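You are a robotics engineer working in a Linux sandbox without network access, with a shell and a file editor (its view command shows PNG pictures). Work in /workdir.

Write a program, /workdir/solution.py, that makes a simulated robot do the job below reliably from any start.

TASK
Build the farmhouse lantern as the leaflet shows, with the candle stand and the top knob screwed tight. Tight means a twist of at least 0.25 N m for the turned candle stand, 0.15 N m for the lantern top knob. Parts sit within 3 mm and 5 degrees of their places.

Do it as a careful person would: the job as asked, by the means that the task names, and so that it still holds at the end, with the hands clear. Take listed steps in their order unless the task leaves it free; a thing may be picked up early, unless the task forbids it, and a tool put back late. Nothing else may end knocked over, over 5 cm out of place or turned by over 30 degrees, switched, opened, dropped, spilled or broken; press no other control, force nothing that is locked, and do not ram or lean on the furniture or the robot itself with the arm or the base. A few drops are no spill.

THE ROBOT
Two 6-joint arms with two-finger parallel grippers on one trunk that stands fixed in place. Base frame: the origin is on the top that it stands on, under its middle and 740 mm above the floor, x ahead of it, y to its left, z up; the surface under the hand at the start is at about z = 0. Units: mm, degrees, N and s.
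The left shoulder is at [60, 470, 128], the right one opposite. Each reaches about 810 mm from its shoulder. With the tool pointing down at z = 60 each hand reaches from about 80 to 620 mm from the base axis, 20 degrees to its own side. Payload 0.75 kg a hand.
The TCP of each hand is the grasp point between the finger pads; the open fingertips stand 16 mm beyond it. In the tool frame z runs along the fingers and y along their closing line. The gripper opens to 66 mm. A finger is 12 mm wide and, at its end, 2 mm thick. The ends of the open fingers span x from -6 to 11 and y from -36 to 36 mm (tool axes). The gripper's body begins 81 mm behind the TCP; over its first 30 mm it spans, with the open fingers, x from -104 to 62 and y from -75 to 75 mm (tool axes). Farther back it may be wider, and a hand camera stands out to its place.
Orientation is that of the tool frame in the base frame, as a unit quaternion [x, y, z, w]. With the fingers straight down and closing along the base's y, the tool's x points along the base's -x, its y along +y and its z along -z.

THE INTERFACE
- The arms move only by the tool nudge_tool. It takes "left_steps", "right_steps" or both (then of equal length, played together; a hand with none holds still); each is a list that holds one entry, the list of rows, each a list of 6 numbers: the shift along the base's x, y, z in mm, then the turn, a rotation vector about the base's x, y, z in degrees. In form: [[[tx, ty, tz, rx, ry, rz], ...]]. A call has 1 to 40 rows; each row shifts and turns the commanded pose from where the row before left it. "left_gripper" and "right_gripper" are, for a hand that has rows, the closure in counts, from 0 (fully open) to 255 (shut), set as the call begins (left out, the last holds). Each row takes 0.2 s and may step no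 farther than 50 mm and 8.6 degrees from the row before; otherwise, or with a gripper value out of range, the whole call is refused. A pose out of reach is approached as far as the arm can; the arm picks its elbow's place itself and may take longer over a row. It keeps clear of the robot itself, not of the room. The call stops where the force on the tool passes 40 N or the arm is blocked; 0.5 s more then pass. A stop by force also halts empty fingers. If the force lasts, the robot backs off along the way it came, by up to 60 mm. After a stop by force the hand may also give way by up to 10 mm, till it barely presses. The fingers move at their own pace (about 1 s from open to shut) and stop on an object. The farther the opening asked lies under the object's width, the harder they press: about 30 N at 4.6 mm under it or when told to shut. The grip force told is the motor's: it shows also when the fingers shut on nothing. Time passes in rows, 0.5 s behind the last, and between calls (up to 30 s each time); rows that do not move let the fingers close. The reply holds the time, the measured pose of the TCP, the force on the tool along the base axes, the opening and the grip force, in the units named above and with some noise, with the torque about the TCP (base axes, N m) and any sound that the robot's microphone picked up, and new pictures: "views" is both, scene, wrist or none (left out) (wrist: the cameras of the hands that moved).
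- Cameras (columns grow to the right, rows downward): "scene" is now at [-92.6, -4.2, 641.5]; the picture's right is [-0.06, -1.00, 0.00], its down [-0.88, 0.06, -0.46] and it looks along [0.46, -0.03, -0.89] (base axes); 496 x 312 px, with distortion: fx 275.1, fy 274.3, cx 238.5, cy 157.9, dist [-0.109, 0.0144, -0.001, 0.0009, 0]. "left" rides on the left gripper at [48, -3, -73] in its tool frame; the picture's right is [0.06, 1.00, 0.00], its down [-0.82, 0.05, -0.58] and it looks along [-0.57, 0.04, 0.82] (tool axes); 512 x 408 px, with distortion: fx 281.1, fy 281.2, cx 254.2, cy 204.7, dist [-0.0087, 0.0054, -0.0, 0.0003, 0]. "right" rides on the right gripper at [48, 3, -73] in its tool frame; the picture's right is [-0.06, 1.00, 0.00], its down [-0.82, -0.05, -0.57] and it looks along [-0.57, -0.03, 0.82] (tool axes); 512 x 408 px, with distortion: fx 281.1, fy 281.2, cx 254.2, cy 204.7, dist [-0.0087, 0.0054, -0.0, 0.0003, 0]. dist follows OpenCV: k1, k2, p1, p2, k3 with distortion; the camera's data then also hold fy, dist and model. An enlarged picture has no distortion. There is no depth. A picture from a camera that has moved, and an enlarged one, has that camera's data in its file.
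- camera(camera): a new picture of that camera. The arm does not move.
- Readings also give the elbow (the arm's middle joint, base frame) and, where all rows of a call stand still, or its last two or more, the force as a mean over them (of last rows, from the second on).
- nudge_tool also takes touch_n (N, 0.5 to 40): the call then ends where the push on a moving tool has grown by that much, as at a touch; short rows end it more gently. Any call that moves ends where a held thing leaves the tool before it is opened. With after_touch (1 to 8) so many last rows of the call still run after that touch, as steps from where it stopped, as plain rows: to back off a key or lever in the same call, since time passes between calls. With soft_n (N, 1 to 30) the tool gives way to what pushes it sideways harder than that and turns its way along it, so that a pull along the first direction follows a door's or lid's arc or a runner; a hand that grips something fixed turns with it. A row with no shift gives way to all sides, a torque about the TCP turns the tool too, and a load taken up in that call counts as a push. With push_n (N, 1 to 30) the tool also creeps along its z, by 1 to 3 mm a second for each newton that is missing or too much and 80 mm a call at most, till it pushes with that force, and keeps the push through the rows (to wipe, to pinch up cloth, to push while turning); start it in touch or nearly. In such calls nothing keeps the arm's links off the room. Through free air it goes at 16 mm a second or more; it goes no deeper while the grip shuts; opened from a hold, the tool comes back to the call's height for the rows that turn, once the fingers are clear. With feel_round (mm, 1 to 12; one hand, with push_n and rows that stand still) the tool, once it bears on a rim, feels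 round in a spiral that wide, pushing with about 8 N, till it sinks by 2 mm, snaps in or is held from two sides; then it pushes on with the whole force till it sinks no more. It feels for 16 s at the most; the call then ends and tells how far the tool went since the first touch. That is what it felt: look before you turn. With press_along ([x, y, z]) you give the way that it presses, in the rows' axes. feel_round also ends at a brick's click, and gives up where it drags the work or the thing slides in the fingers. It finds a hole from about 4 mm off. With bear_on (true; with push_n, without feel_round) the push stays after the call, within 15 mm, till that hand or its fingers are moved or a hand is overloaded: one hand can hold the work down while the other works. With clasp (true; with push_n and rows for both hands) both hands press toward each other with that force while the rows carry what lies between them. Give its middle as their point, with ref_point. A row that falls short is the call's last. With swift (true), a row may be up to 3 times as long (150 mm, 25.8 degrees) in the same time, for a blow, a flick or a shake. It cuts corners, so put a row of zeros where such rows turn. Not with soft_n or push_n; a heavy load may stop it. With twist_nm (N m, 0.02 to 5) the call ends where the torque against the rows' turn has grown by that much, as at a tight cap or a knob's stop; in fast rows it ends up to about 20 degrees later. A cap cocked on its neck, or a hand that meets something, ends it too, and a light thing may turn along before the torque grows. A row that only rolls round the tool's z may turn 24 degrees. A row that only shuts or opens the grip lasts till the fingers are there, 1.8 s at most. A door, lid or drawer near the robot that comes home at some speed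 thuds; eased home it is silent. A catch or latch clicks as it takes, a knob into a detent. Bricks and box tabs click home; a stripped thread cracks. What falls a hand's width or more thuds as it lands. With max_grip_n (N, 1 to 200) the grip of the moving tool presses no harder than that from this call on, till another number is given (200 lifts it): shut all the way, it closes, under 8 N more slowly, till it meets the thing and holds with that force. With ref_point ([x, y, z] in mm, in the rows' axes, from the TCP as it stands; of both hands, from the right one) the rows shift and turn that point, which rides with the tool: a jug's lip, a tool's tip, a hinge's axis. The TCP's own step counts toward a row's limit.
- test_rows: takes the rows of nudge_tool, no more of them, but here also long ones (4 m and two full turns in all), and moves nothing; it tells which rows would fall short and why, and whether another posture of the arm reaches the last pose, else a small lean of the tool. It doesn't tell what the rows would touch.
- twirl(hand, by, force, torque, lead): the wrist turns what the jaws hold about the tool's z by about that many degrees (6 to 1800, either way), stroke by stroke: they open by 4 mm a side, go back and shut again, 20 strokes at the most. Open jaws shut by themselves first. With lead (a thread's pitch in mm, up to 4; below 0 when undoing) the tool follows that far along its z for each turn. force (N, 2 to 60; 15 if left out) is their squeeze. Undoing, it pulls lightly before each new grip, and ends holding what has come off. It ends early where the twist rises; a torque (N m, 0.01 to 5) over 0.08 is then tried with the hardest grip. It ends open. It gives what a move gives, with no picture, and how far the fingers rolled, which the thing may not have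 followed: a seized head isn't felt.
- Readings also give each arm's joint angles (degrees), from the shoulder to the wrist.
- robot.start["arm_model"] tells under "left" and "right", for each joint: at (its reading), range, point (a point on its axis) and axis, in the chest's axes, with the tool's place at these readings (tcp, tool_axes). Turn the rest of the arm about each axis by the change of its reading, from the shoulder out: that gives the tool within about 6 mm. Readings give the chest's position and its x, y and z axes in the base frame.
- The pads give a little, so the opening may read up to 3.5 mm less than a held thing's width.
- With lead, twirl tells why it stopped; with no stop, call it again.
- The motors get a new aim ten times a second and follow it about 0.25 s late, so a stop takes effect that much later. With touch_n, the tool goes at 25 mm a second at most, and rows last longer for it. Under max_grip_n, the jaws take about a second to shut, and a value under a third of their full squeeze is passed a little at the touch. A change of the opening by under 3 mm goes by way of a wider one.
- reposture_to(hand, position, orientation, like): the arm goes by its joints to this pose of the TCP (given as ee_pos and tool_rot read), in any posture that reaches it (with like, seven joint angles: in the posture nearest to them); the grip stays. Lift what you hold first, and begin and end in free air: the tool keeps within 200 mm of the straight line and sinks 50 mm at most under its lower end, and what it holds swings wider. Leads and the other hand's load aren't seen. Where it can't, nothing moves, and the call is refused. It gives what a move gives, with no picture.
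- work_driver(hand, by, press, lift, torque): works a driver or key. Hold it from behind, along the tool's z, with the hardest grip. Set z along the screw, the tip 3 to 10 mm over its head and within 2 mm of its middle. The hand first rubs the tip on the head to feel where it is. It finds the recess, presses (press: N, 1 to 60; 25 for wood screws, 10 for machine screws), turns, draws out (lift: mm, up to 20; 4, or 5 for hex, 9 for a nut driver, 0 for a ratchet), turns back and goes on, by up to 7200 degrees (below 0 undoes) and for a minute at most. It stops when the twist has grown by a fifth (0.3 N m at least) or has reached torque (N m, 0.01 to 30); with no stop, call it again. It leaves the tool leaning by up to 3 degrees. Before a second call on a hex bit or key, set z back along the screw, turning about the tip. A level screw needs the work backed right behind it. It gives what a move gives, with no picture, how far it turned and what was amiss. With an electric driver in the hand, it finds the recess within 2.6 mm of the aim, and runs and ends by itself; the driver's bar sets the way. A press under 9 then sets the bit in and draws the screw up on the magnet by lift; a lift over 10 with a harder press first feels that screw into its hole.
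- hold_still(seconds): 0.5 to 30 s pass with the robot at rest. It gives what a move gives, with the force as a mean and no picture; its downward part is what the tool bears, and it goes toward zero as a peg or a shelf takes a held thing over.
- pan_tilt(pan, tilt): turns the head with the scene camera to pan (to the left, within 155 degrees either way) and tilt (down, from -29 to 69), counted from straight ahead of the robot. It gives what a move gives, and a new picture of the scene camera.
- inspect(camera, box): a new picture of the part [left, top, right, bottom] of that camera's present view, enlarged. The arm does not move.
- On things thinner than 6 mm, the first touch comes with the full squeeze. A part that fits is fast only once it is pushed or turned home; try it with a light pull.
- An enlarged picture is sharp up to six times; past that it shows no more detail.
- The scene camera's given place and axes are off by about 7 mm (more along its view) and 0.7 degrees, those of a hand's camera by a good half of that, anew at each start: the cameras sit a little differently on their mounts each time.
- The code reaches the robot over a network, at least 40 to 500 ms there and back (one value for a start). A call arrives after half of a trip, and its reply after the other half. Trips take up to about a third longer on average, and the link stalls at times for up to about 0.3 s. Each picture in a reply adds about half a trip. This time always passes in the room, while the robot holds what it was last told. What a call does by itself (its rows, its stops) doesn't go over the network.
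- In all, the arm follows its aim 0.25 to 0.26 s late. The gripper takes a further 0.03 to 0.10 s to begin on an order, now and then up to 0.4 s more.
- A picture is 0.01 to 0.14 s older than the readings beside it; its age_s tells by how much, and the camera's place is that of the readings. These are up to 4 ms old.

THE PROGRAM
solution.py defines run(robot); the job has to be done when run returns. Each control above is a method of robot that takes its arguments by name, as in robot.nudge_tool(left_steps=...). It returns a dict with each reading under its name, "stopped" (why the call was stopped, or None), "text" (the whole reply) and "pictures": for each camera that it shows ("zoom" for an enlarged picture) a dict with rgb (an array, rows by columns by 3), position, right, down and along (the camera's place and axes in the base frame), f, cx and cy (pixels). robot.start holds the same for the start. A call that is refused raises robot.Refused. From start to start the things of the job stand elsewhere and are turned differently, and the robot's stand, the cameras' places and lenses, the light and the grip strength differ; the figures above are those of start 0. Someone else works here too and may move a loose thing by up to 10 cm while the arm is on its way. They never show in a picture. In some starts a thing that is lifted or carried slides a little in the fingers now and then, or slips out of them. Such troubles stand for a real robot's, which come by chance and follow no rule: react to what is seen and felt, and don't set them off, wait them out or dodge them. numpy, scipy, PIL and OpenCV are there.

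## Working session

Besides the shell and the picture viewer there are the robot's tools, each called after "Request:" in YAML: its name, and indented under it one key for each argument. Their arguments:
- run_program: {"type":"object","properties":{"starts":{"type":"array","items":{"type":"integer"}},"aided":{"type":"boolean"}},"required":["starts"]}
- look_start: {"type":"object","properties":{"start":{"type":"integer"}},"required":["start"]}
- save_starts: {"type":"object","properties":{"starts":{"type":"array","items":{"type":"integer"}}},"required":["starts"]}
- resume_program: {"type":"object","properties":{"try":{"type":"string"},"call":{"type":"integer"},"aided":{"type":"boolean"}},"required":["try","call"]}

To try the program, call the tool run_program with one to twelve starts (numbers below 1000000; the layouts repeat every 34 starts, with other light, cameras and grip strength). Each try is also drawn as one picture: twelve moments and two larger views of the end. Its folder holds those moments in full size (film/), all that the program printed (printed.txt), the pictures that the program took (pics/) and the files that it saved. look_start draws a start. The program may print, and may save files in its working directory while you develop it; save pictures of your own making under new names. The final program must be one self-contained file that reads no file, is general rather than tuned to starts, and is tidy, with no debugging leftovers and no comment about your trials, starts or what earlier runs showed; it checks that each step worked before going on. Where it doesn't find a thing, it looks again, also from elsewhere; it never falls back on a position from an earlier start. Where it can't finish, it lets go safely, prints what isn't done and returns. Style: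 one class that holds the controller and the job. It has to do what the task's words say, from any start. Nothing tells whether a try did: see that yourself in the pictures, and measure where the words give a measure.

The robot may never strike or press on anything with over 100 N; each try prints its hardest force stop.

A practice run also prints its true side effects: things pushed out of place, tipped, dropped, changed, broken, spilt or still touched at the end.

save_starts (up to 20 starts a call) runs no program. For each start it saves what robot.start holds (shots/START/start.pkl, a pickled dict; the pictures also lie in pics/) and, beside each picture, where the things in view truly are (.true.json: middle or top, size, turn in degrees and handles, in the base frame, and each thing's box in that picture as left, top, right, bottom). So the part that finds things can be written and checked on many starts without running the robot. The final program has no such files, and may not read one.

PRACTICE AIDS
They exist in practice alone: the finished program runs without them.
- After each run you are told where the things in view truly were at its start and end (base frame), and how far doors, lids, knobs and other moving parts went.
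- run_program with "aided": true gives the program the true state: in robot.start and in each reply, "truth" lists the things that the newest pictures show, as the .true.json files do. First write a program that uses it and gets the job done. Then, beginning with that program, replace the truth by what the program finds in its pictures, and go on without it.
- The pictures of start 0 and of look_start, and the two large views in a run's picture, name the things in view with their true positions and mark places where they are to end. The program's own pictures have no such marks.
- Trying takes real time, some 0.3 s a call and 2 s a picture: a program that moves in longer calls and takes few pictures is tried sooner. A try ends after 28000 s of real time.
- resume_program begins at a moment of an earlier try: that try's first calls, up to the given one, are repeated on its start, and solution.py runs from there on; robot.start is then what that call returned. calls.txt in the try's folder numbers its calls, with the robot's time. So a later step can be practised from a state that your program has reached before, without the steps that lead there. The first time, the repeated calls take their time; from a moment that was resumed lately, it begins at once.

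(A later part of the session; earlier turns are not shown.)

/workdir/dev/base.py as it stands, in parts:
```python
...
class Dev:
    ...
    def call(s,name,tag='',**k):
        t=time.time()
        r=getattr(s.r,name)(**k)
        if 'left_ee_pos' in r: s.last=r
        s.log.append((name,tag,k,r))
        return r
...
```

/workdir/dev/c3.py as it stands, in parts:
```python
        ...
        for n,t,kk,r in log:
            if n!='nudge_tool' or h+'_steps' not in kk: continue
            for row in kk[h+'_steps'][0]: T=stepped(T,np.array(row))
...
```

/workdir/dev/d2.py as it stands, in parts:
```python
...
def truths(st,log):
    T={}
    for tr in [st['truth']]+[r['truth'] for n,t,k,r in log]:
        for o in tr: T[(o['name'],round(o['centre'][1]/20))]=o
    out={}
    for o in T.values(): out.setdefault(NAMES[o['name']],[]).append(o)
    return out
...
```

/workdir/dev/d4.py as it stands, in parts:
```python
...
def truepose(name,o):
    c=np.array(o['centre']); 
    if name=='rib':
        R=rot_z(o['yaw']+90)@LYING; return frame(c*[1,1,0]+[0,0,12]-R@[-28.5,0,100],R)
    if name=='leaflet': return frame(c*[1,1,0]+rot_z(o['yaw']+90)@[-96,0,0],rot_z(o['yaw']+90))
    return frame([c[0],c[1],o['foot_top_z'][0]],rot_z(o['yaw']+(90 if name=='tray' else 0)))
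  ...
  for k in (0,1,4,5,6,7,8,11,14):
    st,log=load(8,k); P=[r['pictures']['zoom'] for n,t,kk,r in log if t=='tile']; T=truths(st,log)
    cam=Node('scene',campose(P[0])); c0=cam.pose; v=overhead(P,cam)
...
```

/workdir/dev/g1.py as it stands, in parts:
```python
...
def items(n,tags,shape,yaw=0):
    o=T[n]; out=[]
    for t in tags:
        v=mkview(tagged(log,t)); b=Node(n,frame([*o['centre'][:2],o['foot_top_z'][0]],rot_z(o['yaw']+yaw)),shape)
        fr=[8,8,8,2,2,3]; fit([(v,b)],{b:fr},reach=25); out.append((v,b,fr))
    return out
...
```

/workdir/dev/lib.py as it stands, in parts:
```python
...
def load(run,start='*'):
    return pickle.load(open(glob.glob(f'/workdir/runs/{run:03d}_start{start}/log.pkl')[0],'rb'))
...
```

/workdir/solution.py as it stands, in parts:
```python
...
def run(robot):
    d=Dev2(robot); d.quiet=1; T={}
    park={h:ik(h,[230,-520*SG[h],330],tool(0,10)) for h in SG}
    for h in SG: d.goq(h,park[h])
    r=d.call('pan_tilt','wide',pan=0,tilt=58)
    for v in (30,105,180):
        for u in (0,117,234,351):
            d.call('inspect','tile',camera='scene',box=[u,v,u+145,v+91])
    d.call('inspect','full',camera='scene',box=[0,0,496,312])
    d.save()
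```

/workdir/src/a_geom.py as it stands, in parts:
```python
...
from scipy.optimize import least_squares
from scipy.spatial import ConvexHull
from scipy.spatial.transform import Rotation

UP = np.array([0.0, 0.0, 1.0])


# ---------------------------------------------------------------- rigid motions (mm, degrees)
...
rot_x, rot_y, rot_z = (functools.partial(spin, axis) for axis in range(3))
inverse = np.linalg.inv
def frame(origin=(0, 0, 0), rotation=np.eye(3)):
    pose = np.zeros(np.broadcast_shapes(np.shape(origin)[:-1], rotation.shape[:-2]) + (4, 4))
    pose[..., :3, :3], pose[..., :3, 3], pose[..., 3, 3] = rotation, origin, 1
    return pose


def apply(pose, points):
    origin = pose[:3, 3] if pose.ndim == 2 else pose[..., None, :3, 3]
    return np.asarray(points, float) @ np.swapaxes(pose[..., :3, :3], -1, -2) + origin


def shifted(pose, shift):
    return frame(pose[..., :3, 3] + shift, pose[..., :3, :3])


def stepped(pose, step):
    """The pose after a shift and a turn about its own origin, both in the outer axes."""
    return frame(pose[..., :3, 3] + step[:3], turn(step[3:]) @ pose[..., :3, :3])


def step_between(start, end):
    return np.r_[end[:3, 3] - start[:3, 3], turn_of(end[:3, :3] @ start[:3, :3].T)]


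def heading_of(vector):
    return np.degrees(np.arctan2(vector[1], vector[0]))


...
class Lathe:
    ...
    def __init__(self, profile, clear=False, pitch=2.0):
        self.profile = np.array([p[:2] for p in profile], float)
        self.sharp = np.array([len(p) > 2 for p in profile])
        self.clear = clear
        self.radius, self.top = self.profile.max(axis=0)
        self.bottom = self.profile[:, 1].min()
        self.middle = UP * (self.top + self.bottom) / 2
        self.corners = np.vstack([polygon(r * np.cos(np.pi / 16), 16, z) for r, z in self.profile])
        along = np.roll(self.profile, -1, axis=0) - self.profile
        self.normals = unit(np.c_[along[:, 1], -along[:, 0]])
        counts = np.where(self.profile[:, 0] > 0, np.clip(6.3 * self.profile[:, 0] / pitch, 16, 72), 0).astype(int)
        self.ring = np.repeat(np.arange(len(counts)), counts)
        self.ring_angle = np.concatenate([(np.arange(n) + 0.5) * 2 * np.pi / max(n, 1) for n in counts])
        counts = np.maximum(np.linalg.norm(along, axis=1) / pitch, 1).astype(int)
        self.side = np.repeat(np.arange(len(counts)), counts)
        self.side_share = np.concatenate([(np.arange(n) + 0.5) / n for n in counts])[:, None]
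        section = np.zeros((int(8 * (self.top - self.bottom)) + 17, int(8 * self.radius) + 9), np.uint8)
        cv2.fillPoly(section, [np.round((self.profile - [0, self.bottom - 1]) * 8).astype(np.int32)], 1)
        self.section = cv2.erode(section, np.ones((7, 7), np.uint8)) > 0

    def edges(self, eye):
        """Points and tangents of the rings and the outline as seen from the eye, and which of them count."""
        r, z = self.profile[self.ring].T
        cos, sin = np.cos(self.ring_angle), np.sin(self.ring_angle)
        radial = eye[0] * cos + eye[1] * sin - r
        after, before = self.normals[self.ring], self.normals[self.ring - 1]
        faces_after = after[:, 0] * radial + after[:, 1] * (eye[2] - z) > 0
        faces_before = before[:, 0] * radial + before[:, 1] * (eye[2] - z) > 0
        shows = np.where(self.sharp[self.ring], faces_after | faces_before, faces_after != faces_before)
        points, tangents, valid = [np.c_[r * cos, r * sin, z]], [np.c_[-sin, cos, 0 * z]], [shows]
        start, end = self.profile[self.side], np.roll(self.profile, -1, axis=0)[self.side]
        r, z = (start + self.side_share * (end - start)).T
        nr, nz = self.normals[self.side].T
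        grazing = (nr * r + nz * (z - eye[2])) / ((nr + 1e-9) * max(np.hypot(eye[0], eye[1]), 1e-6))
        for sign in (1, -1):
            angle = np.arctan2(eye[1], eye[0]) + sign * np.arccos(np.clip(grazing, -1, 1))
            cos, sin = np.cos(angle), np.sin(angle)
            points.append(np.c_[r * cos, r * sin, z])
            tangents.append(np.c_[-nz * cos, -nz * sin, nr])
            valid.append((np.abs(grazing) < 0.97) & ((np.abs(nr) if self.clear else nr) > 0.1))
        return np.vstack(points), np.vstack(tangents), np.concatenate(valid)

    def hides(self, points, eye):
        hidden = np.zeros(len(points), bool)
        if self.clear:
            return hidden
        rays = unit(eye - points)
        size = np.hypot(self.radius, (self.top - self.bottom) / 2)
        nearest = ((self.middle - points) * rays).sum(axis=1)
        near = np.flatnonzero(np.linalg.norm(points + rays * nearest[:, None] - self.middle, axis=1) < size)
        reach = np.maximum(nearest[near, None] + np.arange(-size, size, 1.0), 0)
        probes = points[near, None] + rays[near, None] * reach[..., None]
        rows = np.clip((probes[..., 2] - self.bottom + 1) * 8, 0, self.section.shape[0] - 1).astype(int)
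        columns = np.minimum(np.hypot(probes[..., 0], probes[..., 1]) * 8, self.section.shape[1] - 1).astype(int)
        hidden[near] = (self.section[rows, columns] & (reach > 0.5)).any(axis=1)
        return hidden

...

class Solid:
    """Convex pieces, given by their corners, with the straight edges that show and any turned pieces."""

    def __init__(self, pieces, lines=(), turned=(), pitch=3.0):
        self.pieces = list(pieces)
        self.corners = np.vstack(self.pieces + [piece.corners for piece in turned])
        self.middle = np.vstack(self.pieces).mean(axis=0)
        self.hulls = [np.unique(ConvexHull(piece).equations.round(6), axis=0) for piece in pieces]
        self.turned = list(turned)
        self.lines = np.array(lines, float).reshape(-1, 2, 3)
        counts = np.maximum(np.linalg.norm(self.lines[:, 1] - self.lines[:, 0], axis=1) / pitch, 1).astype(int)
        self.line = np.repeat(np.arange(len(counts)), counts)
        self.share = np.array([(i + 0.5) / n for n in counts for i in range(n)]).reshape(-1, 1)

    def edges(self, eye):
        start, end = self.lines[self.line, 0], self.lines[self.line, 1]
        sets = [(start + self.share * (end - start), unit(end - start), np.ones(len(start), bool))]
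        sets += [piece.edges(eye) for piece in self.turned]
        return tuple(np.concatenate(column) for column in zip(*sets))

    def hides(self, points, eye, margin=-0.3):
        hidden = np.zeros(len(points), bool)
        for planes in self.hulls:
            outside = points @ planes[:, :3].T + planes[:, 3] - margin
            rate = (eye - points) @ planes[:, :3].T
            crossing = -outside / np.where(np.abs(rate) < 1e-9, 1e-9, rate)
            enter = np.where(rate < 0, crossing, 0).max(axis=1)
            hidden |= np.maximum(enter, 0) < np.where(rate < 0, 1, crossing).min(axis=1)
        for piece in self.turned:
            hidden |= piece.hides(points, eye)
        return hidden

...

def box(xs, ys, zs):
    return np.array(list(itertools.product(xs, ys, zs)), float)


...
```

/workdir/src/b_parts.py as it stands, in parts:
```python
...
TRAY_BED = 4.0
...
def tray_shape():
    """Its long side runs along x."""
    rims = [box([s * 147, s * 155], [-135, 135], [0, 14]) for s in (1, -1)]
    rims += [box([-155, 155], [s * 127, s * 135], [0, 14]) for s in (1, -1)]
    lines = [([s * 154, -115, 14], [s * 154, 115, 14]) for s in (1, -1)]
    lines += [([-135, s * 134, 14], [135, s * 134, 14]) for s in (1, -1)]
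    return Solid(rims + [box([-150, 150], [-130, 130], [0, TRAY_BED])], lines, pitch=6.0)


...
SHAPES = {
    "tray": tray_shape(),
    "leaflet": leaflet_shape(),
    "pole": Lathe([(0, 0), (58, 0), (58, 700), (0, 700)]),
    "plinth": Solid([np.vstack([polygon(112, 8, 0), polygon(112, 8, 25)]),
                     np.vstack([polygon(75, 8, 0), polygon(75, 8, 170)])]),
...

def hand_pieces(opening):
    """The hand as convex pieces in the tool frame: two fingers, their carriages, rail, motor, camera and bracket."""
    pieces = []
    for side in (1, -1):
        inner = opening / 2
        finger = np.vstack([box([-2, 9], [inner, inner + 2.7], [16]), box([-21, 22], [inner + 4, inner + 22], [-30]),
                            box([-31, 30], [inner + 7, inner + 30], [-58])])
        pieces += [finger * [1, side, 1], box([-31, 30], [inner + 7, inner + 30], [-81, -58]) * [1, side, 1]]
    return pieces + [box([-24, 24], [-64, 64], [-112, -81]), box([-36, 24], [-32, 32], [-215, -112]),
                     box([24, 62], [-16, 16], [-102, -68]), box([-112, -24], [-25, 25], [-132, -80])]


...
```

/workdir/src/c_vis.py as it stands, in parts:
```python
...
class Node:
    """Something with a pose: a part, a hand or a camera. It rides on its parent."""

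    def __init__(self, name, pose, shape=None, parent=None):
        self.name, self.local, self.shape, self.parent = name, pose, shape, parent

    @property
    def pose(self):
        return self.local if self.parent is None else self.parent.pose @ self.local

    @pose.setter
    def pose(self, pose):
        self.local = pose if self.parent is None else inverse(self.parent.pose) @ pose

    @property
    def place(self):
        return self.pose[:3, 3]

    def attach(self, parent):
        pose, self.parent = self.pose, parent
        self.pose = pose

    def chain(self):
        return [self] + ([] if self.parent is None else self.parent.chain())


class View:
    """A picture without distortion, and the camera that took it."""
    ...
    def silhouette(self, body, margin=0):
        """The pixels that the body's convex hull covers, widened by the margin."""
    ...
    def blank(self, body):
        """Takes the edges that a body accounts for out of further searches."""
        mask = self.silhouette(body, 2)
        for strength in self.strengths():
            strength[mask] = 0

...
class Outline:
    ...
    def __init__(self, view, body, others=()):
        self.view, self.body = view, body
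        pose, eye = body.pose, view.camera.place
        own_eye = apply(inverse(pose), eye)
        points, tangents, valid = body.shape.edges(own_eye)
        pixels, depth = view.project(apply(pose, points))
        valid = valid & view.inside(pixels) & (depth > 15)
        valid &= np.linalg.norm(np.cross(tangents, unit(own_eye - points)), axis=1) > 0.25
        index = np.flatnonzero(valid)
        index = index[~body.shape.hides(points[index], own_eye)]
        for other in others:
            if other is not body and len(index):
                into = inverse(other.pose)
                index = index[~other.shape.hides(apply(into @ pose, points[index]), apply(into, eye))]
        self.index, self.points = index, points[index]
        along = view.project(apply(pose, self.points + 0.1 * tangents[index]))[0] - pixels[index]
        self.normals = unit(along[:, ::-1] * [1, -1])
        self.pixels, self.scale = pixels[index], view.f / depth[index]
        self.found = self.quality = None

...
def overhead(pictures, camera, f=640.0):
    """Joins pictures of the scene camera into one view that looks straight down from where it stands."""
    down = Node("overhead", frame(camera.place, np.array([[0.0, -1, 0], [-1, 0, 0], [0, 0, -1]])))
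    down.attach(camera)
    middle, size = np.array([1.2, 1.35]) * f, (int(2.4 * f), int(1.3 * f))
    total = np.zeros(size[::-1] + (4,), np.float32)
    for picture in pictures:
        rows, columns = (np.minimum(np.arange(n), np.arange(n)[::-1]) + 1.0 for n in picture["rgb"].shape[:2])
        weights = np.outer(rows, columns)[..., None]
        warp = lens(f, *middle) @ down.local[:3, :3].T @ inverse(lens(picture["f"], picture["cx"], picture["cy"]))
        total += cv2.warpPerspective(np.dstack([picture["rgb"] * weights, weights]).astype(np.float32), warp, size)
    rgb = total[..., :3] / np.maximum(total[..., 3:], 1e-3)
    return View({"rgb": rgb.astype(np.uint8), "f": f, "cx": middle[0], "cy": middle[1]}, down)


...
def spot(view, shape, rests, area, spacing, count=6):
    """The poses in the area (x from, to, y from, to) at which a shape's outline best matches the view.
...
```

```bash
cd /workdir && python3 - <<'EOF'
s=open('src/a_geom.py').read()
# signed distance field for lathes, point clouds for all shapes
a=s.index("        section = np.zeros((int(8"); b=s.index("    def edges(self, eye):\n        \"\"\"Points")
s=s[:a]+'''        outline = np.round((self.profile - [0, self.bottom - SIGHT]) * 4).astype(np.int32)
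        section = np.zeros(outline.max(axis=0)[::-1] + 4 * SIGHT, np.uint8)
        cv2.fillPoly(section, [outline], 1)
        self.field = (cv2.distanceTransform(1 - section, cv2.DIST_L2, 5) - cv2.distanceTransform(section, cv2.DIST_L2, 5)) / 4

    @functools.cached_property
    def cloud(self):
        return skin([self.corners], 10.0)

'''+s[b:]
a=s.index("        rows = np.clip((probes"); b=s.index("class Solid")
s=s[:a]+'''        hidden[near] = ((self.distance(probes) < -0.6) & (reach > 0.5)).any(axis=1)
        return hidden

    def distance(self, points):
        rows = np.clip((points[..., 2] - self.bottom + SIGHT) * 4 + 0.5, 0, self.field.shape[0] - 1).astype(int)
        columns = np.minimum(np.hypot(points[..., 0], points[..., 1]) * 4 + 0.5, self.field.shape[1] - 1).astype(int)
        return self.field[rows, columns]


'''+s[b:]
s=s.replace('''UP = np.array([0.0, 0.0, 1.0])
''','''UP = np.array([0.0, 0.0, 1.0])
SIGHT = 30  # gaps wider than this are not told apart
''')
s=s.replace('''    def __init__(self, pieces, lines=(), turned=(), pitch=3.0):
''','''    def __init__(self, pieces, lines=(), turned=(), pitch=3.0, margin=-0.3):
        self.margin = margin
''')
s=s.replace('''    def hides(self, points, eye, margin=-0.3):
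        hidden = np.zeros(len(points), bool)
        for planes in self.hulls:
            outside = points @ planes[:, :3].T + planes[:, 3] - margin
''','''    @functools.cached_property
    def cloud(self):
        return skin(self.pieces + [piece.corners for piece in self.turned], 10.0)

    def hides(self, points, eye):
        hidden = np.zeros(len(points), bool)
        for planes in self.hulls:
            if (planes[:, :3] @ eye + planes[:, 3]).max() < 5:
                continue
            outside = points @ planes[:, :3].T + planes[:, 3] - self.margin
''')
s=s.replace('''def box(xs''','''def skin(pieces, pitch):
    """Points about a pitch apart all over the hulls of convex pieces."""
    points = [piece[ConvexHull(piece).vertices] for piece in pieces]
    for piece in pieces:
        for triangle in piece[ConvexHull(piece).simplices]:
            n = int(np.linalg.norm(triangle - np.roll(triangle, 1, axis=0), axis=1).max() / pitch) + 1
            points.append(np.array([(i, j, n - i - j) for i in range(n + 1) for j in range(n + 1 - i)]) / n @ triangle)
    corners, points = np.vstack(points[:len(pieces)]), np.vstack(points)
    return np.vstack([thinned(corners, 2.0), thinned(points, pitch)])


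def thinned(points, pitch):
    return points[np.unique(np.round(points / pitch), axis=0, return_index=True)[1]]


def box(xs''')
open('src/a_geom.py','w').write(s)

s=open('src/b_parts.py').read()
s=s.replace('''    lines = [([s * 154, -115, 14], [s * 154, 115, 14]) for s in (1, -1)]''','''    lines = [([s * 153.6, -115, 14], [s * 153.6, 115, 14]) for s in (1, -1)]''')
a=s.index('def hand_pieces')
s=s[:a]+'''@functools.lru_cache(maxsize=None)
def hand_shape(opening):
    """The hand in the tool frame: two fingers, their carriages, the rail, the motor, the camera and a bracket."""
    inner = opening / 2
    finger = np.vstack([box([-2, 9], [inner, inner + 2.7], [15.5]), box([-21, 22], [inner + 4, inner + 22], [-30]),
                        box([-31, 30], [inner + 7, inner + 30], [-58])])
    carriage = box([-31, 30], [inner + 7, inner + 30], [-81, -58])
    body = [box([-24, 24], [-64, 64], [-112, -81]), box([-36, 24], [-32, 32], [-215, -112]),
            box([24, 62], [-16, 16], [-102, -68]), box([-112, -24], [-25, 25], [-132, -80])]
    return Solid([piece * [1, side, 1] for piece in (finger, carriage) for side in (1, -1)] + body, margin=1.0)


def finger_edges(opening):
    """The edges of the fingers that their own camera sees."""
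    lines = []
    for side in (1, -1):
        tip, heel, outer_tip, back, outer_back = (
            np.array([x, side * (opening / 2 + y), z]) for x, y, z in
            ((-1.1, 0, 15.3), (8.45, 0, 15.3), (8.45, 2.7, 15.3), (-21.35, 5.65, -40.3), (18, 21.2, -30.3)))
        lines += [(tip, back), (tip, heel), (outer_tip, outer_back)]
    return Solid([box([-1, 1], [-1, 1], [-200, -199])], lines, pitch=1.5)
'''
open('src/b_parts.py','w').write(s)
EOF
cat > src/d_arm.py <<'EOF'

# ---------------------------------------------------------------- the arms

def camera_pose(picture):
    left, _, right = np.linalg.svd(np.c_[picture["right"], picture["down"], picture["along"]])
    return frame(picture["position"], left @ right)


def tool(heading, tilt, roll=0.0):
    """The tool's axes when its fingers lean from straight down toward the heading."""
    return rot_z(heading) @ rot_y(180 - np.asarray(tilt)) @ rot_z(roll)


def backed(pose, distance):
    return pose @ frame([0, 0, -distance])


class Arm:
    """The kinematics of one arm, with what has been learnt of its errors, and its latest readings."""

    UPPER, FOREARM, WRIST = np.array([60.0, 0, 300]), 300.0, 199.7
    LOW, HIGH = np.array([-168, -95, 20, -165, 12, -168]), np.array([168, 62, 168, 165, 121, 168])
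    PLAY = np.array([0.12, 0.55, 0.38, 0.3, 0.2, 0.2])  # how far a joint's aim has to lead it against friction
    # the errors: six of the joints, then the hand's on the wrist, then the arm's place in the scene camera's world
    ERRORS = np.r_[np.zeros(8), 2.0, np.zeros(6)]
    ERROR_SPREAD = np.array([1, 1, 1.2, 2.5, 2, 2.5, 1, 1, 1, 0.3, 0.3, 0.01, 8, 8, 1])

    def __init__(self, name, start):
        side = 1 if name == "left" else -1
        self.name, self.side, self.shoulder = name, side, np.array([60.0, 470 * side, 128])
        self.errors, self.bias = self.ERRORS.copy(), np.zeros(6)
        self.hand, self.load = Node(name, np.eye(4)), None
        self.read(start)
        self.aim = self.joints
        self.lens = start["pictures"][name]
        self.camera = Node(name, inverse(self.links(self.joints)[2]) @ camera_pose(self.lens), parent=self.hand)
        self.home = self.reading_for(frame([230, 520 * side, 330], tool(0, 10)))

    def read(self, reply):
        joints = np.delete(reply[f"{self.name}_joint angles"], 2) * [-self.side, 1, 1, -self.side, 1, -self.side]
        places = self.links(joints + np.vstack([np.zeros(6), np.eye(6) * 0.01]))[2][:, :3, 3]
        slopes = (places[1:] - places[0]) / 0.01
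        self.joints = joints + slopes @ np.linalg.solve(slopes.T @ slopes + np.eye(3) * 2,
                                                        reply[f"{self.name}_ee_pos"] - places[0])
        self.opening, self.squeeze = reply[f"{self.name}_grip_width"], reply[f"{self.name}_gripper_force"]
        self.force, self.torque = (np.array(reply[f"{self.name}_{key}"]) for key in ("contact_force", "torque"))
        self.hand.pose, self.hand.shape = self.pose_at(self.joints), hand_shape(round(self.opening))

    def links(self, joints):
        """The elbow, the wrist and the tool's pose as the robot reckons them."""
        waist, shoulder, elbow, twist, bend, roll = np.moveaxis(joints, -1, 0)
        upper = rot_z(waist) @ rot_y(shoulder)
        fore = upper @ rot_y(elbow - 90)
        axes = fore @ rot_x(twist) @ rot_y(bend) @ rot_x(roll) @ rot_y(90)
        middle = self.shoulder + upper @ self.UPPER
        wrist = middle + self.FOREARM * fore[..., 0]
        return middle, wrist, frame(wrist + self.WRIST * axes[..., 2], axes)

    def reading_for(self, pose):
        """The joint angles for a pose as the robot reckons it; NaN where it is out of reach."""
        x, y, z = np.moveaxis(pose[..., :3, 3] - self.WRIST * pose[..., :3, 2] - self.shoulder, -1, 0)
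        upper, radial = np.linalg.norm(self.UPPER), np.hypot(x, y)
        span = np.hypot(radial, z)
        span = np.where((span < upper + self.FOREARM - 8) & (radial > 100), span, np.nan)
        crook = np.arctan2(self.UPPER[0], self.UPPER[2])
        shoulder = np.arctan2(radial, z) - crook - np.arccos((upper ** 2 + span ** 2 - self.FOREARM ** 2) / (2 * upper * span))
        elbow = np.pi + crook - np.arccos((upper ** 2 + self.FOREARM ** 2 - span ** 2) / (2 * upper * self.FOREARM))
        waist, shoulder, elbow = np.degrees([np.arctan2(y, x), shoulder, elbow])
        rest = rot_y(90 - shoulder - elbow) @ rot_z(-waist) @ pose[..., :3, :3] @ rot_y(-90)
        twist, bend, roll = np.degrees([np.arctan2(rest[..., 1, 0], -rest[..., 2, 0]),
                                        np.arccos(np.clip(rest[..., 0, 0], -1, 1)),
                                        np.arctan2(rest[..., 0, 1], rest[..., 0, 2])])
        return np.stack([waist, shoulder, elbow, twist, bend, roll], axis=-1)

    def pose_at(self, joints):
        """Where the hand truly is at these readings."""
        pose = self.links(joints + self.errors[:6])[2] @ stepped(np.eye(4), self.errors[6:12])
        return stepped(shifted(pose, self.errors[12:]), self.bias)

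    def joints_for(self, pose):
        """The readings at which the hand truly has the pose."""
        pose = shifted(stepped(pose, -self.bias), -self.errors[12:]) @ inverse(stepped(np.eye(4), self.errors[6:12]))
        return self.reading_for(pose) - self.errors[:6]

    def strain(self, joints):
        """How awkward postures are: 0 at ease, infinite where the arm cannot take them."""
        _, _, elbow, twist, bend, roll = np.moveaxis(joints, -1, 0)
        excess = np.maximum([(70 - elbow) / 17, (35 - bend) / 12, (bend - 100) / 12, (np.abs(twist) - 45) / 60,
                             (np.abs(roll) - 90) / 50], 0)
        within = ((joints > self.LOW) & (joints < self.HIGH)).all(axis=-1)
        return np.where(within, (excess ** 2).sum(axis=0), np.inf)

    def rows(self, path):
        """The rows that lead the joints along a path, ahead of their friction, and then leave them at rest."""
        lead, last, aims = np.zeros(6), self.aim, [self.aim]
        for joints in path:
            lead = np.clip(lead + 4 * (joints - last), -self.PLAY, self.PLAY)
            aims.append(joints + lead)
            last = joints
        poses = self.links(np.array(aims + [aims[-1], aims[-1], last]))[2]
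        return np.array([step_between(start, end) for start, end in zip(poses, poses[1:])])

    def paced(self, corners, speed):
        """Postures, one for each row, along straight lines between corners; the arm starts and stops softly."""
        fine = np.vstack([np.linspace(a, b, 12, endpoint=False) for a, b in zip(corners, corners[1:])] + [corners[-1]])
        poses = self.links(fine)[2]
        steps = np.array([step_between(a, b) for a, b in zip(poses, poses[1:])])
        lengths = np.max([np.linalg.norm(steps[:, :3], axis=1) / 32, np.linalg.norm(steps[:, 3:], axis=1) / 5.8,
                          np.abs(np.diff(fine, axis=0)).max(axis=1) / 8], axis=0)
        along = np.r_[0, np.cumsum(lengths + 1e-9)] / speed
        count = int(along[-1] + 2.5)
        pace = np.minimum(np.minimum(np.arange(count) + 0.5, np.arange(count)[::-1] + 0.3) / 2, 1)
        marks = np.cumsum(pace) / pace.sum() * along[-1]
        return np.stack([np.interp(marks, along, column) for column in fine.T], axis=1)

    def line(self, start, end):
        """Postures on the straight way between two poses of the hand."""
        step = step_between(start, end)
        count = int(max(np.linalg.norm(step[:3]) / 15, np.linalg.norm(step[3:]) / 5)) + 2
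        return self.joints_for(np.array([stepped(start, step * share) for share in np.linspace(0, 1, count)]))

    def body_points(self, joints, opening, carrying):
        """Points all over the hand, its load and the links at each posture, and the room that each needs."""
        hand = hand_shape(round(opening)).cloud
        spare = [np.clip((8 - hand[:, 2]) * 0.06, 0, 5)]
        if carrying and self.load:
            hand = np.vstack([hand, apply(self.load.local, self.load.shape.cloud)])
            spare.append(np.zeros(len(self.load.shape.cloud)))
        elbow, wrist, _ = self.links(joints)
        shares = np.linspace(0, 1, 11)[:, None]
        links = [elbow[:, None] + shares * (end - elbow)[:, None] for end in (wrist, (elbow + self.shoulder) / 2)]
        return np.hstack([apply(self.pose_at(joints), hand)] + links), np.concatenate(spare + [np.full(22, 30.0)])
EOF
cat > src/e_job.py <<'EOF'

# ---------------------------------------------------------------- the job

PAD = np.array([3.5, 0, 10.0])  # the place between the fingertips at which parts are held
LYING = np.array([[0.0, 0, 1], [-1, 0, 0], [0, -1, 0]])
TABLE = (0, 700, -660, 700)
FIXED = 0.01
ON_TABLE = [30, 30, FIXED, FIXED, FIXED, 10]
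SCENE_SPREAD = [7, 7, 15, 0.7, 0.7, 0.7]
HAND_SPREAD = [2, 2, 2, 0.3, 0.3, 0.3]
# log red / green and log green / blue, as they are when the lantern's floor has the first pair
TINTS = {"floor": (0.23, 0.21), "ring": (-0.24, 0.46), "bead": (0.18, 0.31), "stand": (0.01, 0.03), "knob": (0.03, 0.03),
         "roof": (-0.04, -0.04), "block": (0.2, 0.17), "votive": (0.1, 0.22)}


class Mishap(Exception):
    """A step did not go as planned."""


class LanternBuilder:
    """Holds the robot, all that is known of the things on the table, and the steps of the job."""

    def __init__(self, robot):
        self.robot = robot
        self.left, self.right = self.arms = [Arm(name, robot.start) for name in ("left", "right")]
        self.scene = self.scene_lens = self.floor = None
        self.fixtures = [Node("pole", frame(), SHAPES["pole"])]
        self.fixtures += [Node("plinth", frame(arm.shoulder * [1, 1, 0]), SHAPES["plinth"]) for arm in self.arms]
        self.trays, self.ribs, self.parts, self.casts = [], [], {}, {}
        self.random = np.random.default_rng(0)

    @property
    def bodies(self):
        return self.fixtures + self.trays + self.ribs + list(self.parts.values())

    # ------------------------------------------------------------ moving

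    def call(self, control, **arguments):
        reply = getattr(self.robot, control)(**arguments)
        if "left_ee_pos" in reply:
            for arm in self.arms:
                arm.read(reply)
        return reply

    def drive(self, paths, opening=None, pressing=False, **options):
        """Plays a path of postures for each arm. An arm that is pressing keeps its aim where it falls short."""
        rows = {arm: arm.rows(path) for arm, path in paths.items()}
        count = max(map(len, rows.values()))
        rows = np.array([np.vstack([own, np.zeros((count - len(own), 6))]) for own in rows.values()])
        shares = np.maximum(np.linalg.norm(rows[..., :3], axis=2) / 49, np.linalg.norm(rows[..., 3:], axis=2) / 8.5)
        shares = shares.max(axis=0).astype(int) + 1
        rows = np.repeat(rows / shares[:, None], shares, axis=1)
        if opening is not None:
            options.update({f"{arm.name}_gripper": int(np.clip(255 - opening * 255 / 66, 0, 255)) for arm in paths})
        for first in range(0, rows.shape[1], 40):
            steps = {f"{arm.name}_steps": [own[first:first + 40].tolist()] for arm, own in zip(paths, rows)}
            stopped = self.call("nudge_tool", **steps, **options)["stopped"]
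            if stopped:
                break
        for arm, path in paths.items():
            arm.aim = path[-1] if pressing and not stopped else arm.joints
        return stopped

    def glide(self, arm, pose, speed=0.6, **options):
        """Moves the hand straight to a pose."""
        corners = arm.line(arm.pose_at(arm.aim), pose)
        if not np.isfinite(corners).all() or np.abs(np.diff(corners, axis=0)).max() > 45:
            raise Mishap(f"the {arm.name} hand cannot go straight there")
        return self.drive({arm: arm.paced(corners, speed)}, **options)

    def settle(self, arm, pose, within, point=PAD):
        """Brings the hand to a pose in free air, and corrects till a point that rides on it is within (mm) sideways."""
        for _ in range(6):
            if self.glide(arm, pose):
                raise Mishap(f"the {arm.name} hand met something")
            miss = apply(arm.hand.pose, point) - apply(pose, point)
            if np.hypot(miss[0], miss[1]) < within and abs(miss[2]) < 1.2:
                break

    def grip(self, arm, opening):
        """Sets the fingers and waits till they are there."""
        rows = int(abs(arm.opening - opening) / 14) + 3
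        self.call("nudge_tool", **{f"{arm.name}_steps": [[[0.0] * 6] * rows],
                                   f"{arm.name}_gripper": int(np.clip(255 - opening * 255 / 66, 0, 255))})

    def gaps(self, arm, joints, opening, carrying=False, without=()):
        """The narrowest gap between the arm and anything else at each posture."""
        points, spare = arm.body_points(joints, opening, carrying)
        gaps = np.minimum((points[..., 2] - spare).min(axis=1), SIGHT)
        low, high = points.min(axis=1), points.max(axis=1)
        for body in self.bodies:
            if body is arm.load or body in without:
                continue
            corners = apply(body.pose, body.shape.corners)
            start, end = corners.min(axis=0) - 2 * SIGHT, corners.max(axis=0) + 2 * SIGHT
            near = np.flatnonzero(((high > start) & (low < end)).all(axis=1) & (gaps > 0))
            posture, point = np.nonzero(((points[near] > start) & (points[near] < end)).all(axis=2))
            if len(point):
                distances = body.shape.distance(apply(inverse(body.pose), points[near[posture], point]))
                np.minimum.at(gaps, near[posture], distances - spare[point])
        return gaps

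    def costs(self, arm, stages, opening, without=()):
        """How good each of a stack of manoeuvres is; stages holds a stack of poses for each of their stages."""
        joints = arm.joints_for(np.array(stages))
        costs = arm.strain(joints).max(axis=0)
        costs[np.abs(np.diff(joints, axis=0)).max(axis=(0, -1), initial=0) > 70] = np.inf
        gaps = np.full(costs.shape, float(SIGHT))
        for stage in joints:
            open_ = np.flatnonzero(np.isfinite(costs) & (gaps > 1))
            for part in np.array_split(open_, len(open_) // 200 + 1):
                if len(part):
                    gaps.flat[part] = np.minimum(gaps.flat[part], self.gaps(
                        arm, stage.reshape(-1, 6)[part], opening, without=without))
        return np.where(gaps > 1, costs + (np.maximum(10 - gaps, 0) / 4) ** 2, np.inf)

    def route(self, arm, goal, opening):
        """Corners of a free way from the present posture to the goal, by way of random postures where needed."""
        ends = np.array([arm.aim, goal])
        end_gaps, end_places = self.gaps(arm, ends, opening, True), arm.pose_at(ends)[:, :3, 3]

        def free(start, end):
            joints = np.linspace(start, end, int(np.abs(end - start).max() / 2) + 2)
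            away = np.linalg.norm(arm.pose_at(joints)[:, None, :3, 3] - end_places, axis=2)
            needed = np.minimum((np.minimum(end_gaps, 8) - 2 + 0.12 * away).min(axis=1), 20)
            return (self.gaps(arm, joints, opening, True) >= needed).all()

        if free(*ends):
            return ends
        for spread in (0.5, 1.0, 1.5):
            between = ends[0] + self.random.random((120, 1)) * (ends[1] - ends[0]) - [0, 15 * spread, 0, 0, 0, 0]
            between += self.random.normal(size=(120, 6)) * [20, 20, 20, 20, 20, 15] * spread
            between = between[arm.strain(between) < 6]
            nodes = np.vstack([ends, between[self.gaps(arm, between, opening, True) > 22]])
            lengths = np.linalg.norm((nodes[:, None] - nodes) * [1.5, 1.5, 1.2, 0.6, 0.6, 0.4], axis=2) + 10
            tested = np.zeros(lengths.shape, bool)
            for _ in range(120):
                previous, way = dijkstra(lengths, indices=1, return_predecessors=True)[1], [0]
                while way[-1] != 1 and previous[way[-1]] >= 0:
                    way.append(previous[way[-1]])
                for a, b in zip(way, way[1:]):
                    if not tested[a, b] and not free(nodes[a], nodes[b]):
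                        lengths[a, b] = lengths[b, a] = 0
                        break
                    tested[a, b] = tested[b, a] = True
                else:
                    if way[-1] == 1:
                        return nodes[way]
                    break
        raise Mishap(f"no free way for the {arm.name} arm")

    def travel(self, arm, goal, opening=None):
        """Takes an arm to a posture, clear of everything. The other arm makes room first."""
        other = self.arms[arm is self.left]
        if goal is not arm.home and np.abs(other.joints - other.home).max() > 10:
            self.travel(other, other.home)
        corners = self.route(arm, goal, max(arm.opening, opening or 0))
        if self.drive({arm: arm.paced(corners, 0.8 if arm.load else 1.0)}, opening):
            raise Mishap(f"the {arm.name} arm met something on its way")

    # ------------------------------------------------------------ looking

    def picture(self, camera, points, margin=12.0):
        """An enlarged view of those of the points that the camera can see."""
        wide = {arm.camera: arm.lens for arm in self.arms}.get(camera, self.scene_lens)
        size, local = np.array(wide["rgb"].shape[1::-1]), apply(inverse(camera.pose), points)
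        depth = np.maximum(local[:, 2:], 20)
        slopes = np.clip(local[:, :2] / depth, -1.1, 1.1)
        squared = (slopes ** 2).sum(axis=1, keepdims=True)
        pixels = slopes * (1 + wide["dist"][0] * squared + wide["dist"][1] * squared ** 2) * wide["f"] + [wide["cx"], wide["cy"]]
        spare = margin * wide["f"] / depth
        low, high = np.clip((pixels - spare).min(axis=0), 0, size), np.clip((pixels + spare).max(axis=0), 0, size)
        half = size / 2 * max(((high - low) / size).max(), 1 / 6)
        middle = np.clip((low + high) / 2, half, size - half)
        reply = self.call("inspect", camera=camera.name, box=np.r_[middle - half, middle + half].round(1).tolist())
        return View(reply["pictures"]["zoom"], camera)

    def picture_of(self, camera, bodies, margin=12.0):
        return self.picture(camera, np.vstack([apply(body.pose, body.shape.corners) for body in bodies]), margin)

    def fit(self, pairs, free, **options):
        """Fits outlines, with all known things and both hands in the way."""
        return fit(pairs, free, self.bodies + [arm.hand for arm in self.arms], **options)

    def tiles(self):
        boxes = [[left, top, left + 145, top + 91] for top in (30, 105, 180) for left in (0, 117, 234, 351)]
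        return [self.call("inspect", camera="scene", box=tile)["pictures"]["zoom"] for tile in boxes]

    def ground(self, place):
        """The height of what a thing at this place stands on."""
        inside = [(np.abs(apply(inverse(tray.pose), place)[:2]) < [150, 130]).all() for tray in self.trays]
        return TRAY_BED if any(inside) else 0.0

    def tint(self, view, body):
        colours = view.rgb[view.silhouette(body)]
        return -np.diff(np.log(np.median(colours, axis=0) + 1.0)) if len(colours) else np.zeros(2)

    def likeness(self, outline):
        """How well a fitted outline and the colour within it match the body, from 0 to about 0.4."""
        view, body = outline.view, outline.body
        score = outline.strength * min(1.0, len(outline.points) / 30)
        if body.name in TINTS and view.camera.name in self.casts:
            off = np.linalg.norm(self.tint(view, body) - self.casts[view.camera.name] - TINTS[body.name])
            score *= 1.3 if body.name == "ring" and off < 0.2 else 1 / (1 + (off / 0.2) ** 4)
        return score

    def find(self, name, view, rests, area, spacing, rough=None, widths=(2.5, 1.2, 0.6)):
        """The likeliest place of a thing that lies on the table or in a tray, and its likeness."""
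        best = (0.0, None)
        for pose in spot(rough or view, SHAPES[name], rests, area, spacing):
            body = Node(name, pose, SHAPES[name])
            if not rough:
                middle = apply(pose, body.shape.middle)
                body.pose = shifted(pose, (view.camera.place - middle) * self.ground(middle) / (view.camera.place - middle)[2])
            outline = fit([(view, body)], {body: ON_TABLE}, self.bodies, widths=widths)[0]
            best = max(best, (self.likeness(outline), body), key=lambda item: item[0])
        return best

    def survey(self):
        """Finds everything on the table, and with it the true place of the scene camera."""
        self.drive({arm: arm.paced([arm.aim, arm.home], 1.0) for arm in self.arms}, 66)
        self.scene_lens = self.call("pan_tilt", pan=0, tilt=58)["pictures"]["scene"]
        self.scene = Node("scene", camera_pose(self.scene_lens))
        tiles = self.tiles()
        view, rough = overhead(tiles, self.scene), overhead(tiles, self.scene, 260.0)

        def turned(angles):
            return frame(rotation=rot_z(np.array(angles, float)))

        def take(name, rests, area, spacing, least, **options):
            likeness, body = self.find(name, view, rests, area, spacing, **options)
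            if likeness < least:
                return []
            if name != "tray":
                view.blank(body)
                rough.blank(body)
            return [body]

        pose = spot(rough, SHAPES["floor"], turned(range(0, 90, 5)), (60, 540, -240, 300), 160, 1)[0]
        self.floor = self.parts["floor"] = Node("floor", pose, SHAPES["floor"])
        free = {self.scene: SCENE_SPREAD, self.floor: ON_TABLE}
        if fit([(view, self.floor)], free, widths=(5, 2.5, 1.2, 0.6))[0].support < 0.6:
            raise Mishap("the lantern floor was not found")
        self.casts["scene"] = self.tint(view, self.floor) - TINTS["floor"]
        for body in self.fixtures[1:] + [self.floor]:
            view.blank(body)
            rough.blank(body)
        coarse = {"rough": rough, "widths": (6, 3, 1.5)}
        self.fixtures += take("leaflet", turned(range(-12, 13, 4)), (460, 620, -200, 280), 80, 0.3, **coarse)
        for area in ((220, 460, 180, 500), (220, 460, -480, -160)):
            self.trays += take("tray", turned(np.arange(-15, 16, 2.5)), area, 160, 0.2, **coarse)
        for _ in range(4):
            self.ribs += take("rib", shifted(turned(range(-12, 13, 2)) @ frame(rotation=LYING), 8 * UP),
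                              (120, 360, 100, 580), 120, 0.25)
        known = [self.floor] + self.trays + self.ribs
        free = {self.scene: SCENE_SPREAD, **{body: ON_TABLE for body in known}}
        fit([(view, body) for body in known], free, widths=(3, 2, 1.2, 0.6, 0.35))
        for name in ("stand", "roof", "block", "votive", "dish", "chimney", "ring", "knob", "bead"):
            rests, spacing = (turned(np.arange(0, 90, 7.5)), 140) if name == "block" else (turned([0]), 70)
            self.parts.update({name: body for body in take(name, rests, TABLE, spacing, 0.15)})
        return view

    def look_at_floor(self):
        """Measures the floor anew with the scene camera and tells how far it has moved."""
        before = self.floor.place
        view = self.picture_of(self.scene, [self.floor])
        if self.fit([(view, self.floor)], {self.floor: ON_TABLE}, reach=6)[0].support < 0.5:
            view = self.picture_of(self.scene, [self.floor], 110)
            x, y, _ = before
            rests = frame(rotation=rot_z(np.arange(-45, 45, 3.0)) @ self.floor.pose[:3, :3])
            self.floor.pose = spot(view, self.floor.shape, rests, (x - 120, x + 120, y - 120, y + 120), 60, 1)[0]
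            self.fit([(view, self.floor)], {self.floor: ON_TABLE}, widths=(5, 2.5, 1.2))
            view = self.picture_of(self.scene, [self.floor])
            if self.fit([(view, self.floor)], {self.floor: ON_TABLE}, reach=6)[0].support < 0.4:
                raise Mishap("the lantern floor is out of sight")
        return np.linalg.norm(self.floor.place - before)

    # ------------------------------------------------------------ calibrating

    def calibrate_cameras(self):
        """Finds where each hand's camera sits from the edges of the fingers in its pictures."""
        pairs = {arm: [] for arm in self.arms}
        for opening in (66, 20):
            self.drive({arm: [arm.aim] * 4 for arm in self.arms}, opening)
            for arm in self.arms:
                fingers = Node("fingers", np.eye(4), finger_edges(arm.opening), arm.hand)
                pairs[arm].append((self.picture(arm.camera, apply(arm.hand.pose, fingers.shape.lines[:, 1]), 30), fingers))
        for arm in self.arms:
            fit(pairs[arm], {arm.camera: [3, 3, 3, 0.3, 0.3, 0.3]}, reach=9)

    def viewpoints(self, arm, count):
        """Postures, as unlike each other as may be, in which the hand's camera looks at the floor."""
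        heading, elevation, roll, distance = np.array(list(itertools.product(
            heading_of(self.floor.place - arm.shoulder) + np.arange(-60, 61, 30), (35, 50, 65, 80),
            (-100, -50, 0, 50, 100), (240, 310)))).T
        axes = tool(heading, 90 - elevation, roll) @ rot_y(25)
        poses = frame(self.floor.place - tool(heading, 90 - elevation)[..., 2] * distance[:, None]
                      - axes @ arm.camera.local[:3, 3], axes)
        joints = arm.joints_for(poses)
        joints = joints[arm.strain(joints) < 2]
        joints = joints[self.gaps(arm, joints, 66) >= SIGHT - 1]
        chosen = [joints[np.abs(joints - joints.mean(axis=0)).sum(axis=1).argmin()]]
        while len(chosen) < count:
            unlike = np.linalg.norm((joints[:, None] - chosen) * [2, 2, 2, 1, 1, 0.4], axis=2).min(axis=1)
            chosen.append(joints[unlike.argmax()])
        ordered = [chosen.pop(0)]
        while chosen:
            ordered.append(chosen.pop(int(np.abs(np.array(chosen) - ordered[-1]).max(axis=1).argmin())))
        return ordered

    def sight_floor(self, arm):
        """The hand's true pose, from a picture of the floor; None where that does not show it well."""
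        view, reckoned = self.picture_of(arm.camera, [self.floor], 45), arm.hand.pose
        best = (0.6, None)
        for angle in (0, 4, -4, 8, -8):
            arm.hand.pose = frame(self.floor.place, rot_z(angle)) @ shifted(reckoned, -self.floor.place)
            free = {arm.hand: [10, 10, 10, 3, 3, 3]}
            self.fit([(view, self.floor)], free, reach=45, widths=(8, 5, 3))
            support = self.fit([(view, self.floor)], free, reach=8)[0].support
            if support > best[0]:
                best = (support, arm.hand.pose)
                self.casts[arm.name] = self.tint(view, self.floor) - TINTS["floor"]
            if support > 0.72:
                break
        arm.hand.pose = reckoned
        return best[1]

    def solve_errors(self, sightings):
        """Fits the errors of both arms to pairs of readings and true poses."""
        def misses(values):
            terms = [((values.reshape(2, -1) - Arm.ERRORS) / Arm.ERROR_SPREAD).ravel(), (values[12:14] - values[27:29]) * 2]
            for arm, errors in zip(self.arms, values.reshape(2, -1)):
                arm.errors = errors.copy()
                for joints, true in sightings[arm]:
                    floor = frame(apply(inverse(true), self.floor.place))
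                    terms.append(step_between(true @ floor, arm.pose_at(joints) @ floor) / [0.7, 0.7, 0.7, 0.25, 0.25, 0.25])
            return np.concatenate(terms)

        result = least_squares(misses, np.r_[self.left.errors, self.right.errors], loss="soft_l1", f_scale=2, diff_step=None)
        return misses(result.x)

    def calibrate_arms(self):
        """Learns how the hands' true poses differ from the readings."""
        sightings = {arm: [] for arm in self.arms}
        for arm in self.arms:
            for _ in range(3):
                sightings[arm] = []
                for joints in self.viewpoints(arm, 7):
                    self.travel(arm, joints, 66)
                    true = self.sight_floor(arm)
                    if true is not None:
                        sightings[arm].append((arm.joints, true))
                        self.solve_errors(sightings)
                self.travel(arm, arm.home)
                if self.look_at_floor() < 1.5 and len(sightings[arm]) >= 5:
                    break
            else:
                raise Mishap(f"the {arm.name} arm could not be calibrated")
        return sightings
EOF
python3 - <<'EOF'
s=open('/workdir/src/a_geom.py').read()
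s=s.replace('from scipy.spatial import ConvexHull','from scipy.sparse.csgraph import dijkstra\nfrom scipy.spatial import ConvexHull')
open('/workdir/src/a_geom.py','w').write(s)
s=open('/workdir/src/c_vis.py').read()
s=s.replace('Node("overhead", frame(camera.place','Node(camera.name, frame(camera.place')
s=s.replace('''            if other is not body and len(index):
''','''            if other is not body and len(index) and other.may_hide(middle, size, eye):
''')
s=s.replace('''        for other in others:
''','''        middle, size = apply(pose, body.shape.middle), body.size
        for other in others:
''')
s=s.replace('''    def attach(self, parent):''','''    @property
    def size(self):
        return np.linalg.norm(self.shape.corners - self.shape.middle, axis=1).max()

    def may_hide(self, middle, size, eye):
        """Whether the node comes near the lines of sight to a ball of that size."""
        own = apply(self.pose, self.shape.middle) - eye
        share = np.clip(own @ (middle - eye) / np.sum((middle - eye) ** 2), 0, 1)
        return np.linalg.norm(own - share * (middle - eye)) < self.size + size

    def attach(self, parent):''')
open('/workdir/src/c_vis.py','w').write(s)
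EOF
cd dev && cat > t1.py <<'EOF'
from d4 import *
class Replay:
    def __init__(s,st,log): s.start=st; s.log=log; s.t=[r for n,t,k,r in log if t=='tile']
    def nudge_tool(s,**k): return s.log[1][3]
    def pan_tilt(s,**k): return s.log[2][3]
    def inspect(s,**k): return s.t.pop(0)
for k in map(int,sys.argv[1:]):
    st,log=load(8,k); T=truths(st,log); b=LanternBuilder(Replay(st,log)); t=time.time(); sc=[]
    f0=b.find
    def f(*a,**kw): r=f0(*a,**kw); sc.append('%s %.2f'%(a[0][:3],r[0])); return r
    b.find=f; v=b.survey(); off=b.floor.place-truepose('floor',T['floor'][0])[:3,3]
    print(k,'%.0fs'%(time.time()-t),' '.join(sc)); print('   ',off.round(0),' '.join('%s %.0f'%(x.name[:3],min(np.linalg.norm(x.place-off-truepose(x.name,o)[:3,3]) for o in T[x.name])) for x in b.bodies if x.name in T))
    for a in b.arms: t=time.time(); V=b.viewpoints(a,7); print('   ',np.ptp(V,axis=0).round(0),'%.1fs'%(time.time()-t),end='')
    print()
EOF
python3 t1.py 0 1 4 5 > a.txt & python3 t1.py 6 7 8 11 14 > b.txt; wait; cat a.txt b.txt
```

```text
0 13s lea 0.00 tra 0.42 tra 0.50 rib 0.42 rib 0.37 rib 0.31 rib 0.16 sta 0.34 roo 0.41 blo 0.08 vot 0.10 dis 0.09 chi 0.34 rin 0.00 kno 0.03 bea 0.19
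    [ 3. -0.  0.] tra 8 tra 14 rib 3 rib 3 rib 28 flo 0 sta 8 roo 4 chi 5 bea 2
    [ 57.  36.  94. 203.  47. 284.] 0.0s    [ 56.  38.  87. 128.  70. 284.] 0.0s
1 13s lea 0.00 tra 0.47 tra 0.50 rib 0.00 rib 0.00 rib 0.00 rib 0.00 sta 0.11 roo 0.37 blo 0.00 vot 0.35 dis 0.00 chi 0.00 rin 0.29 kno 0.34 bea 0.21
    [-3. -6.  0.] tra 8 tra 7 flo 0 roo 5 vot 3 rin 4 kno 5 bea 5
    [ 58.  38.  88. 158.  71. 284.] 0.0s    [ 56.  45.  90. 129.  67. 284.] 0.0s
4 12s lea 0.00 tra 0.47 tra 0.46 rib 0.41 rib 0.42 rib 0.09 rib 0.09 sta 0.06 roo 0.01 blo 0.00 vot 0.32 dis 0.00 chi 0.31 rin 0.24 kno 0.27 bea 0.00
    [-6.  3.  0.] tra 3 tra 6 rib 1 rib 0 flo 0 vot 4 chi 2 rin 4 kno 0
    [ 86.  56.  88. 192.  82. 242.] 0.0s    [ 36.  36.  89.  97.  66. 284.] 0.0s
5 16s lea 0.00 tra 0.40 tra 0.49 rib 0.41 rib 0.41 rib 0.36 rib 0.34 sta 0.04 roo 0.00 blo 0.00 vot 0.22 dis 0.08 chi 0.34 rin 0.00 kno 0.12 bea 0.00
    [ 5. -4.  0.] tra 11 tra 9 rib 3 rib 2 rib 4 rib 1 flo 0 vot 646 chi 10
    [ 82.  59.  90. 218.  78. 251.] 0.0s    [ 45.  28.  78. 147.  52. 257.] 0.0s
6 13s lea 0.00 tra 0.49 tra 0.50 rib 0.11 rib 0.11 rib 0.11 rib 0.11 sta 0.12 roo 0.42 blo 0.29 vot 0.10 dis 0.00 chi 0.26 rin 0.22 kno 0.02 bea 0.20
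    [ 9. -7.  0.] tra 10 tra 12 flo 0 roo 3 blo 361 chi 2 rin 7 bea 3
    [ 55.  42.  96. 152.  76. 243.] 0.0s    [ 55.  42.  97. 151.  76. 244.] 0.0s
7 12s lea 0.00 tra 0.47 tra 0.44 rib 0.43 rib 0.36 rib 0.39 rib 0.00 sta 0.05 roo 0.01 blo 0.32 vot 0.22 dis 0.00 chi 0.25 rin 0.00 kno 0.12 bea 0.00
    [ 2. -4.  0.] tra 4 tra 12 rib 2 rib 2 rib 2 flo 0 blo 415 vot 878 chi 1
    [ 85.  59.  99. 213.  79. 232.] 0.0s    [ 48.  27.  68. 130.  46. 265.] 0.0s
8 15s lea 0.00 tra 0.45 tra 0.48 rib 0.32 rib 0.40 rib 0.00 rib 0.00 sta 0.13 roo 0.38 blo 0.00 vot 0.21 dis 0.01 chi 0.00 rin 0.28 kno 0.00 bea 0.00
    [15. -2.  0.] tra 6 tra 2 rib 4 rib 3 flo 0 roo 1 vot 723 rin 2
    [ 62.  43.  91. 192.  50. 284.] 0.0s    [ 54.  25.  57. 194.  27. 287.] 0.0s
11 15s lea 0.00 tra 0.47 tra 0.49 rib 0.42 rib 0.44 rib 0.38 rib 0.09 sta 0.35 roo 0.37 blo 0.02 vot 0.27 dis 0.12 chi 0.35 rin 0.00 kno 0.21 bea 0.00
    [-6.  3.  0.] tra 3 tra 13 rib 1 rib 1 rib 1 flo 0 sta 4 roo 3 vot 487 chi 4 kno 73
    [ 78.  56.  92. 188.  85. 246.] 0.0s    [ 46.  23.  52. 156.  48. 284.] 0.0s
14 16s lea 0.00 tra 0.46 tra 0.49 rib 0.43 rib 0.38 rib 0.36 rib 0.00 sta 0.13 roo 0.38 blo 0.25 vot 0.33 dis 0.00 chi 0.00 rin 0.00 kno 0.27 bea 0.00
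    [-3.  6.  0.] tra 2 tra 15 rib 3 rib 2 rib 3 flo 0 roo 9 blo 311 vot 9 kno 5
    [ 89.  66.  89. 139.  79. 261.] 0.0s    [ 41.  24.  62. 127.  33. 284.] 0.0s
```

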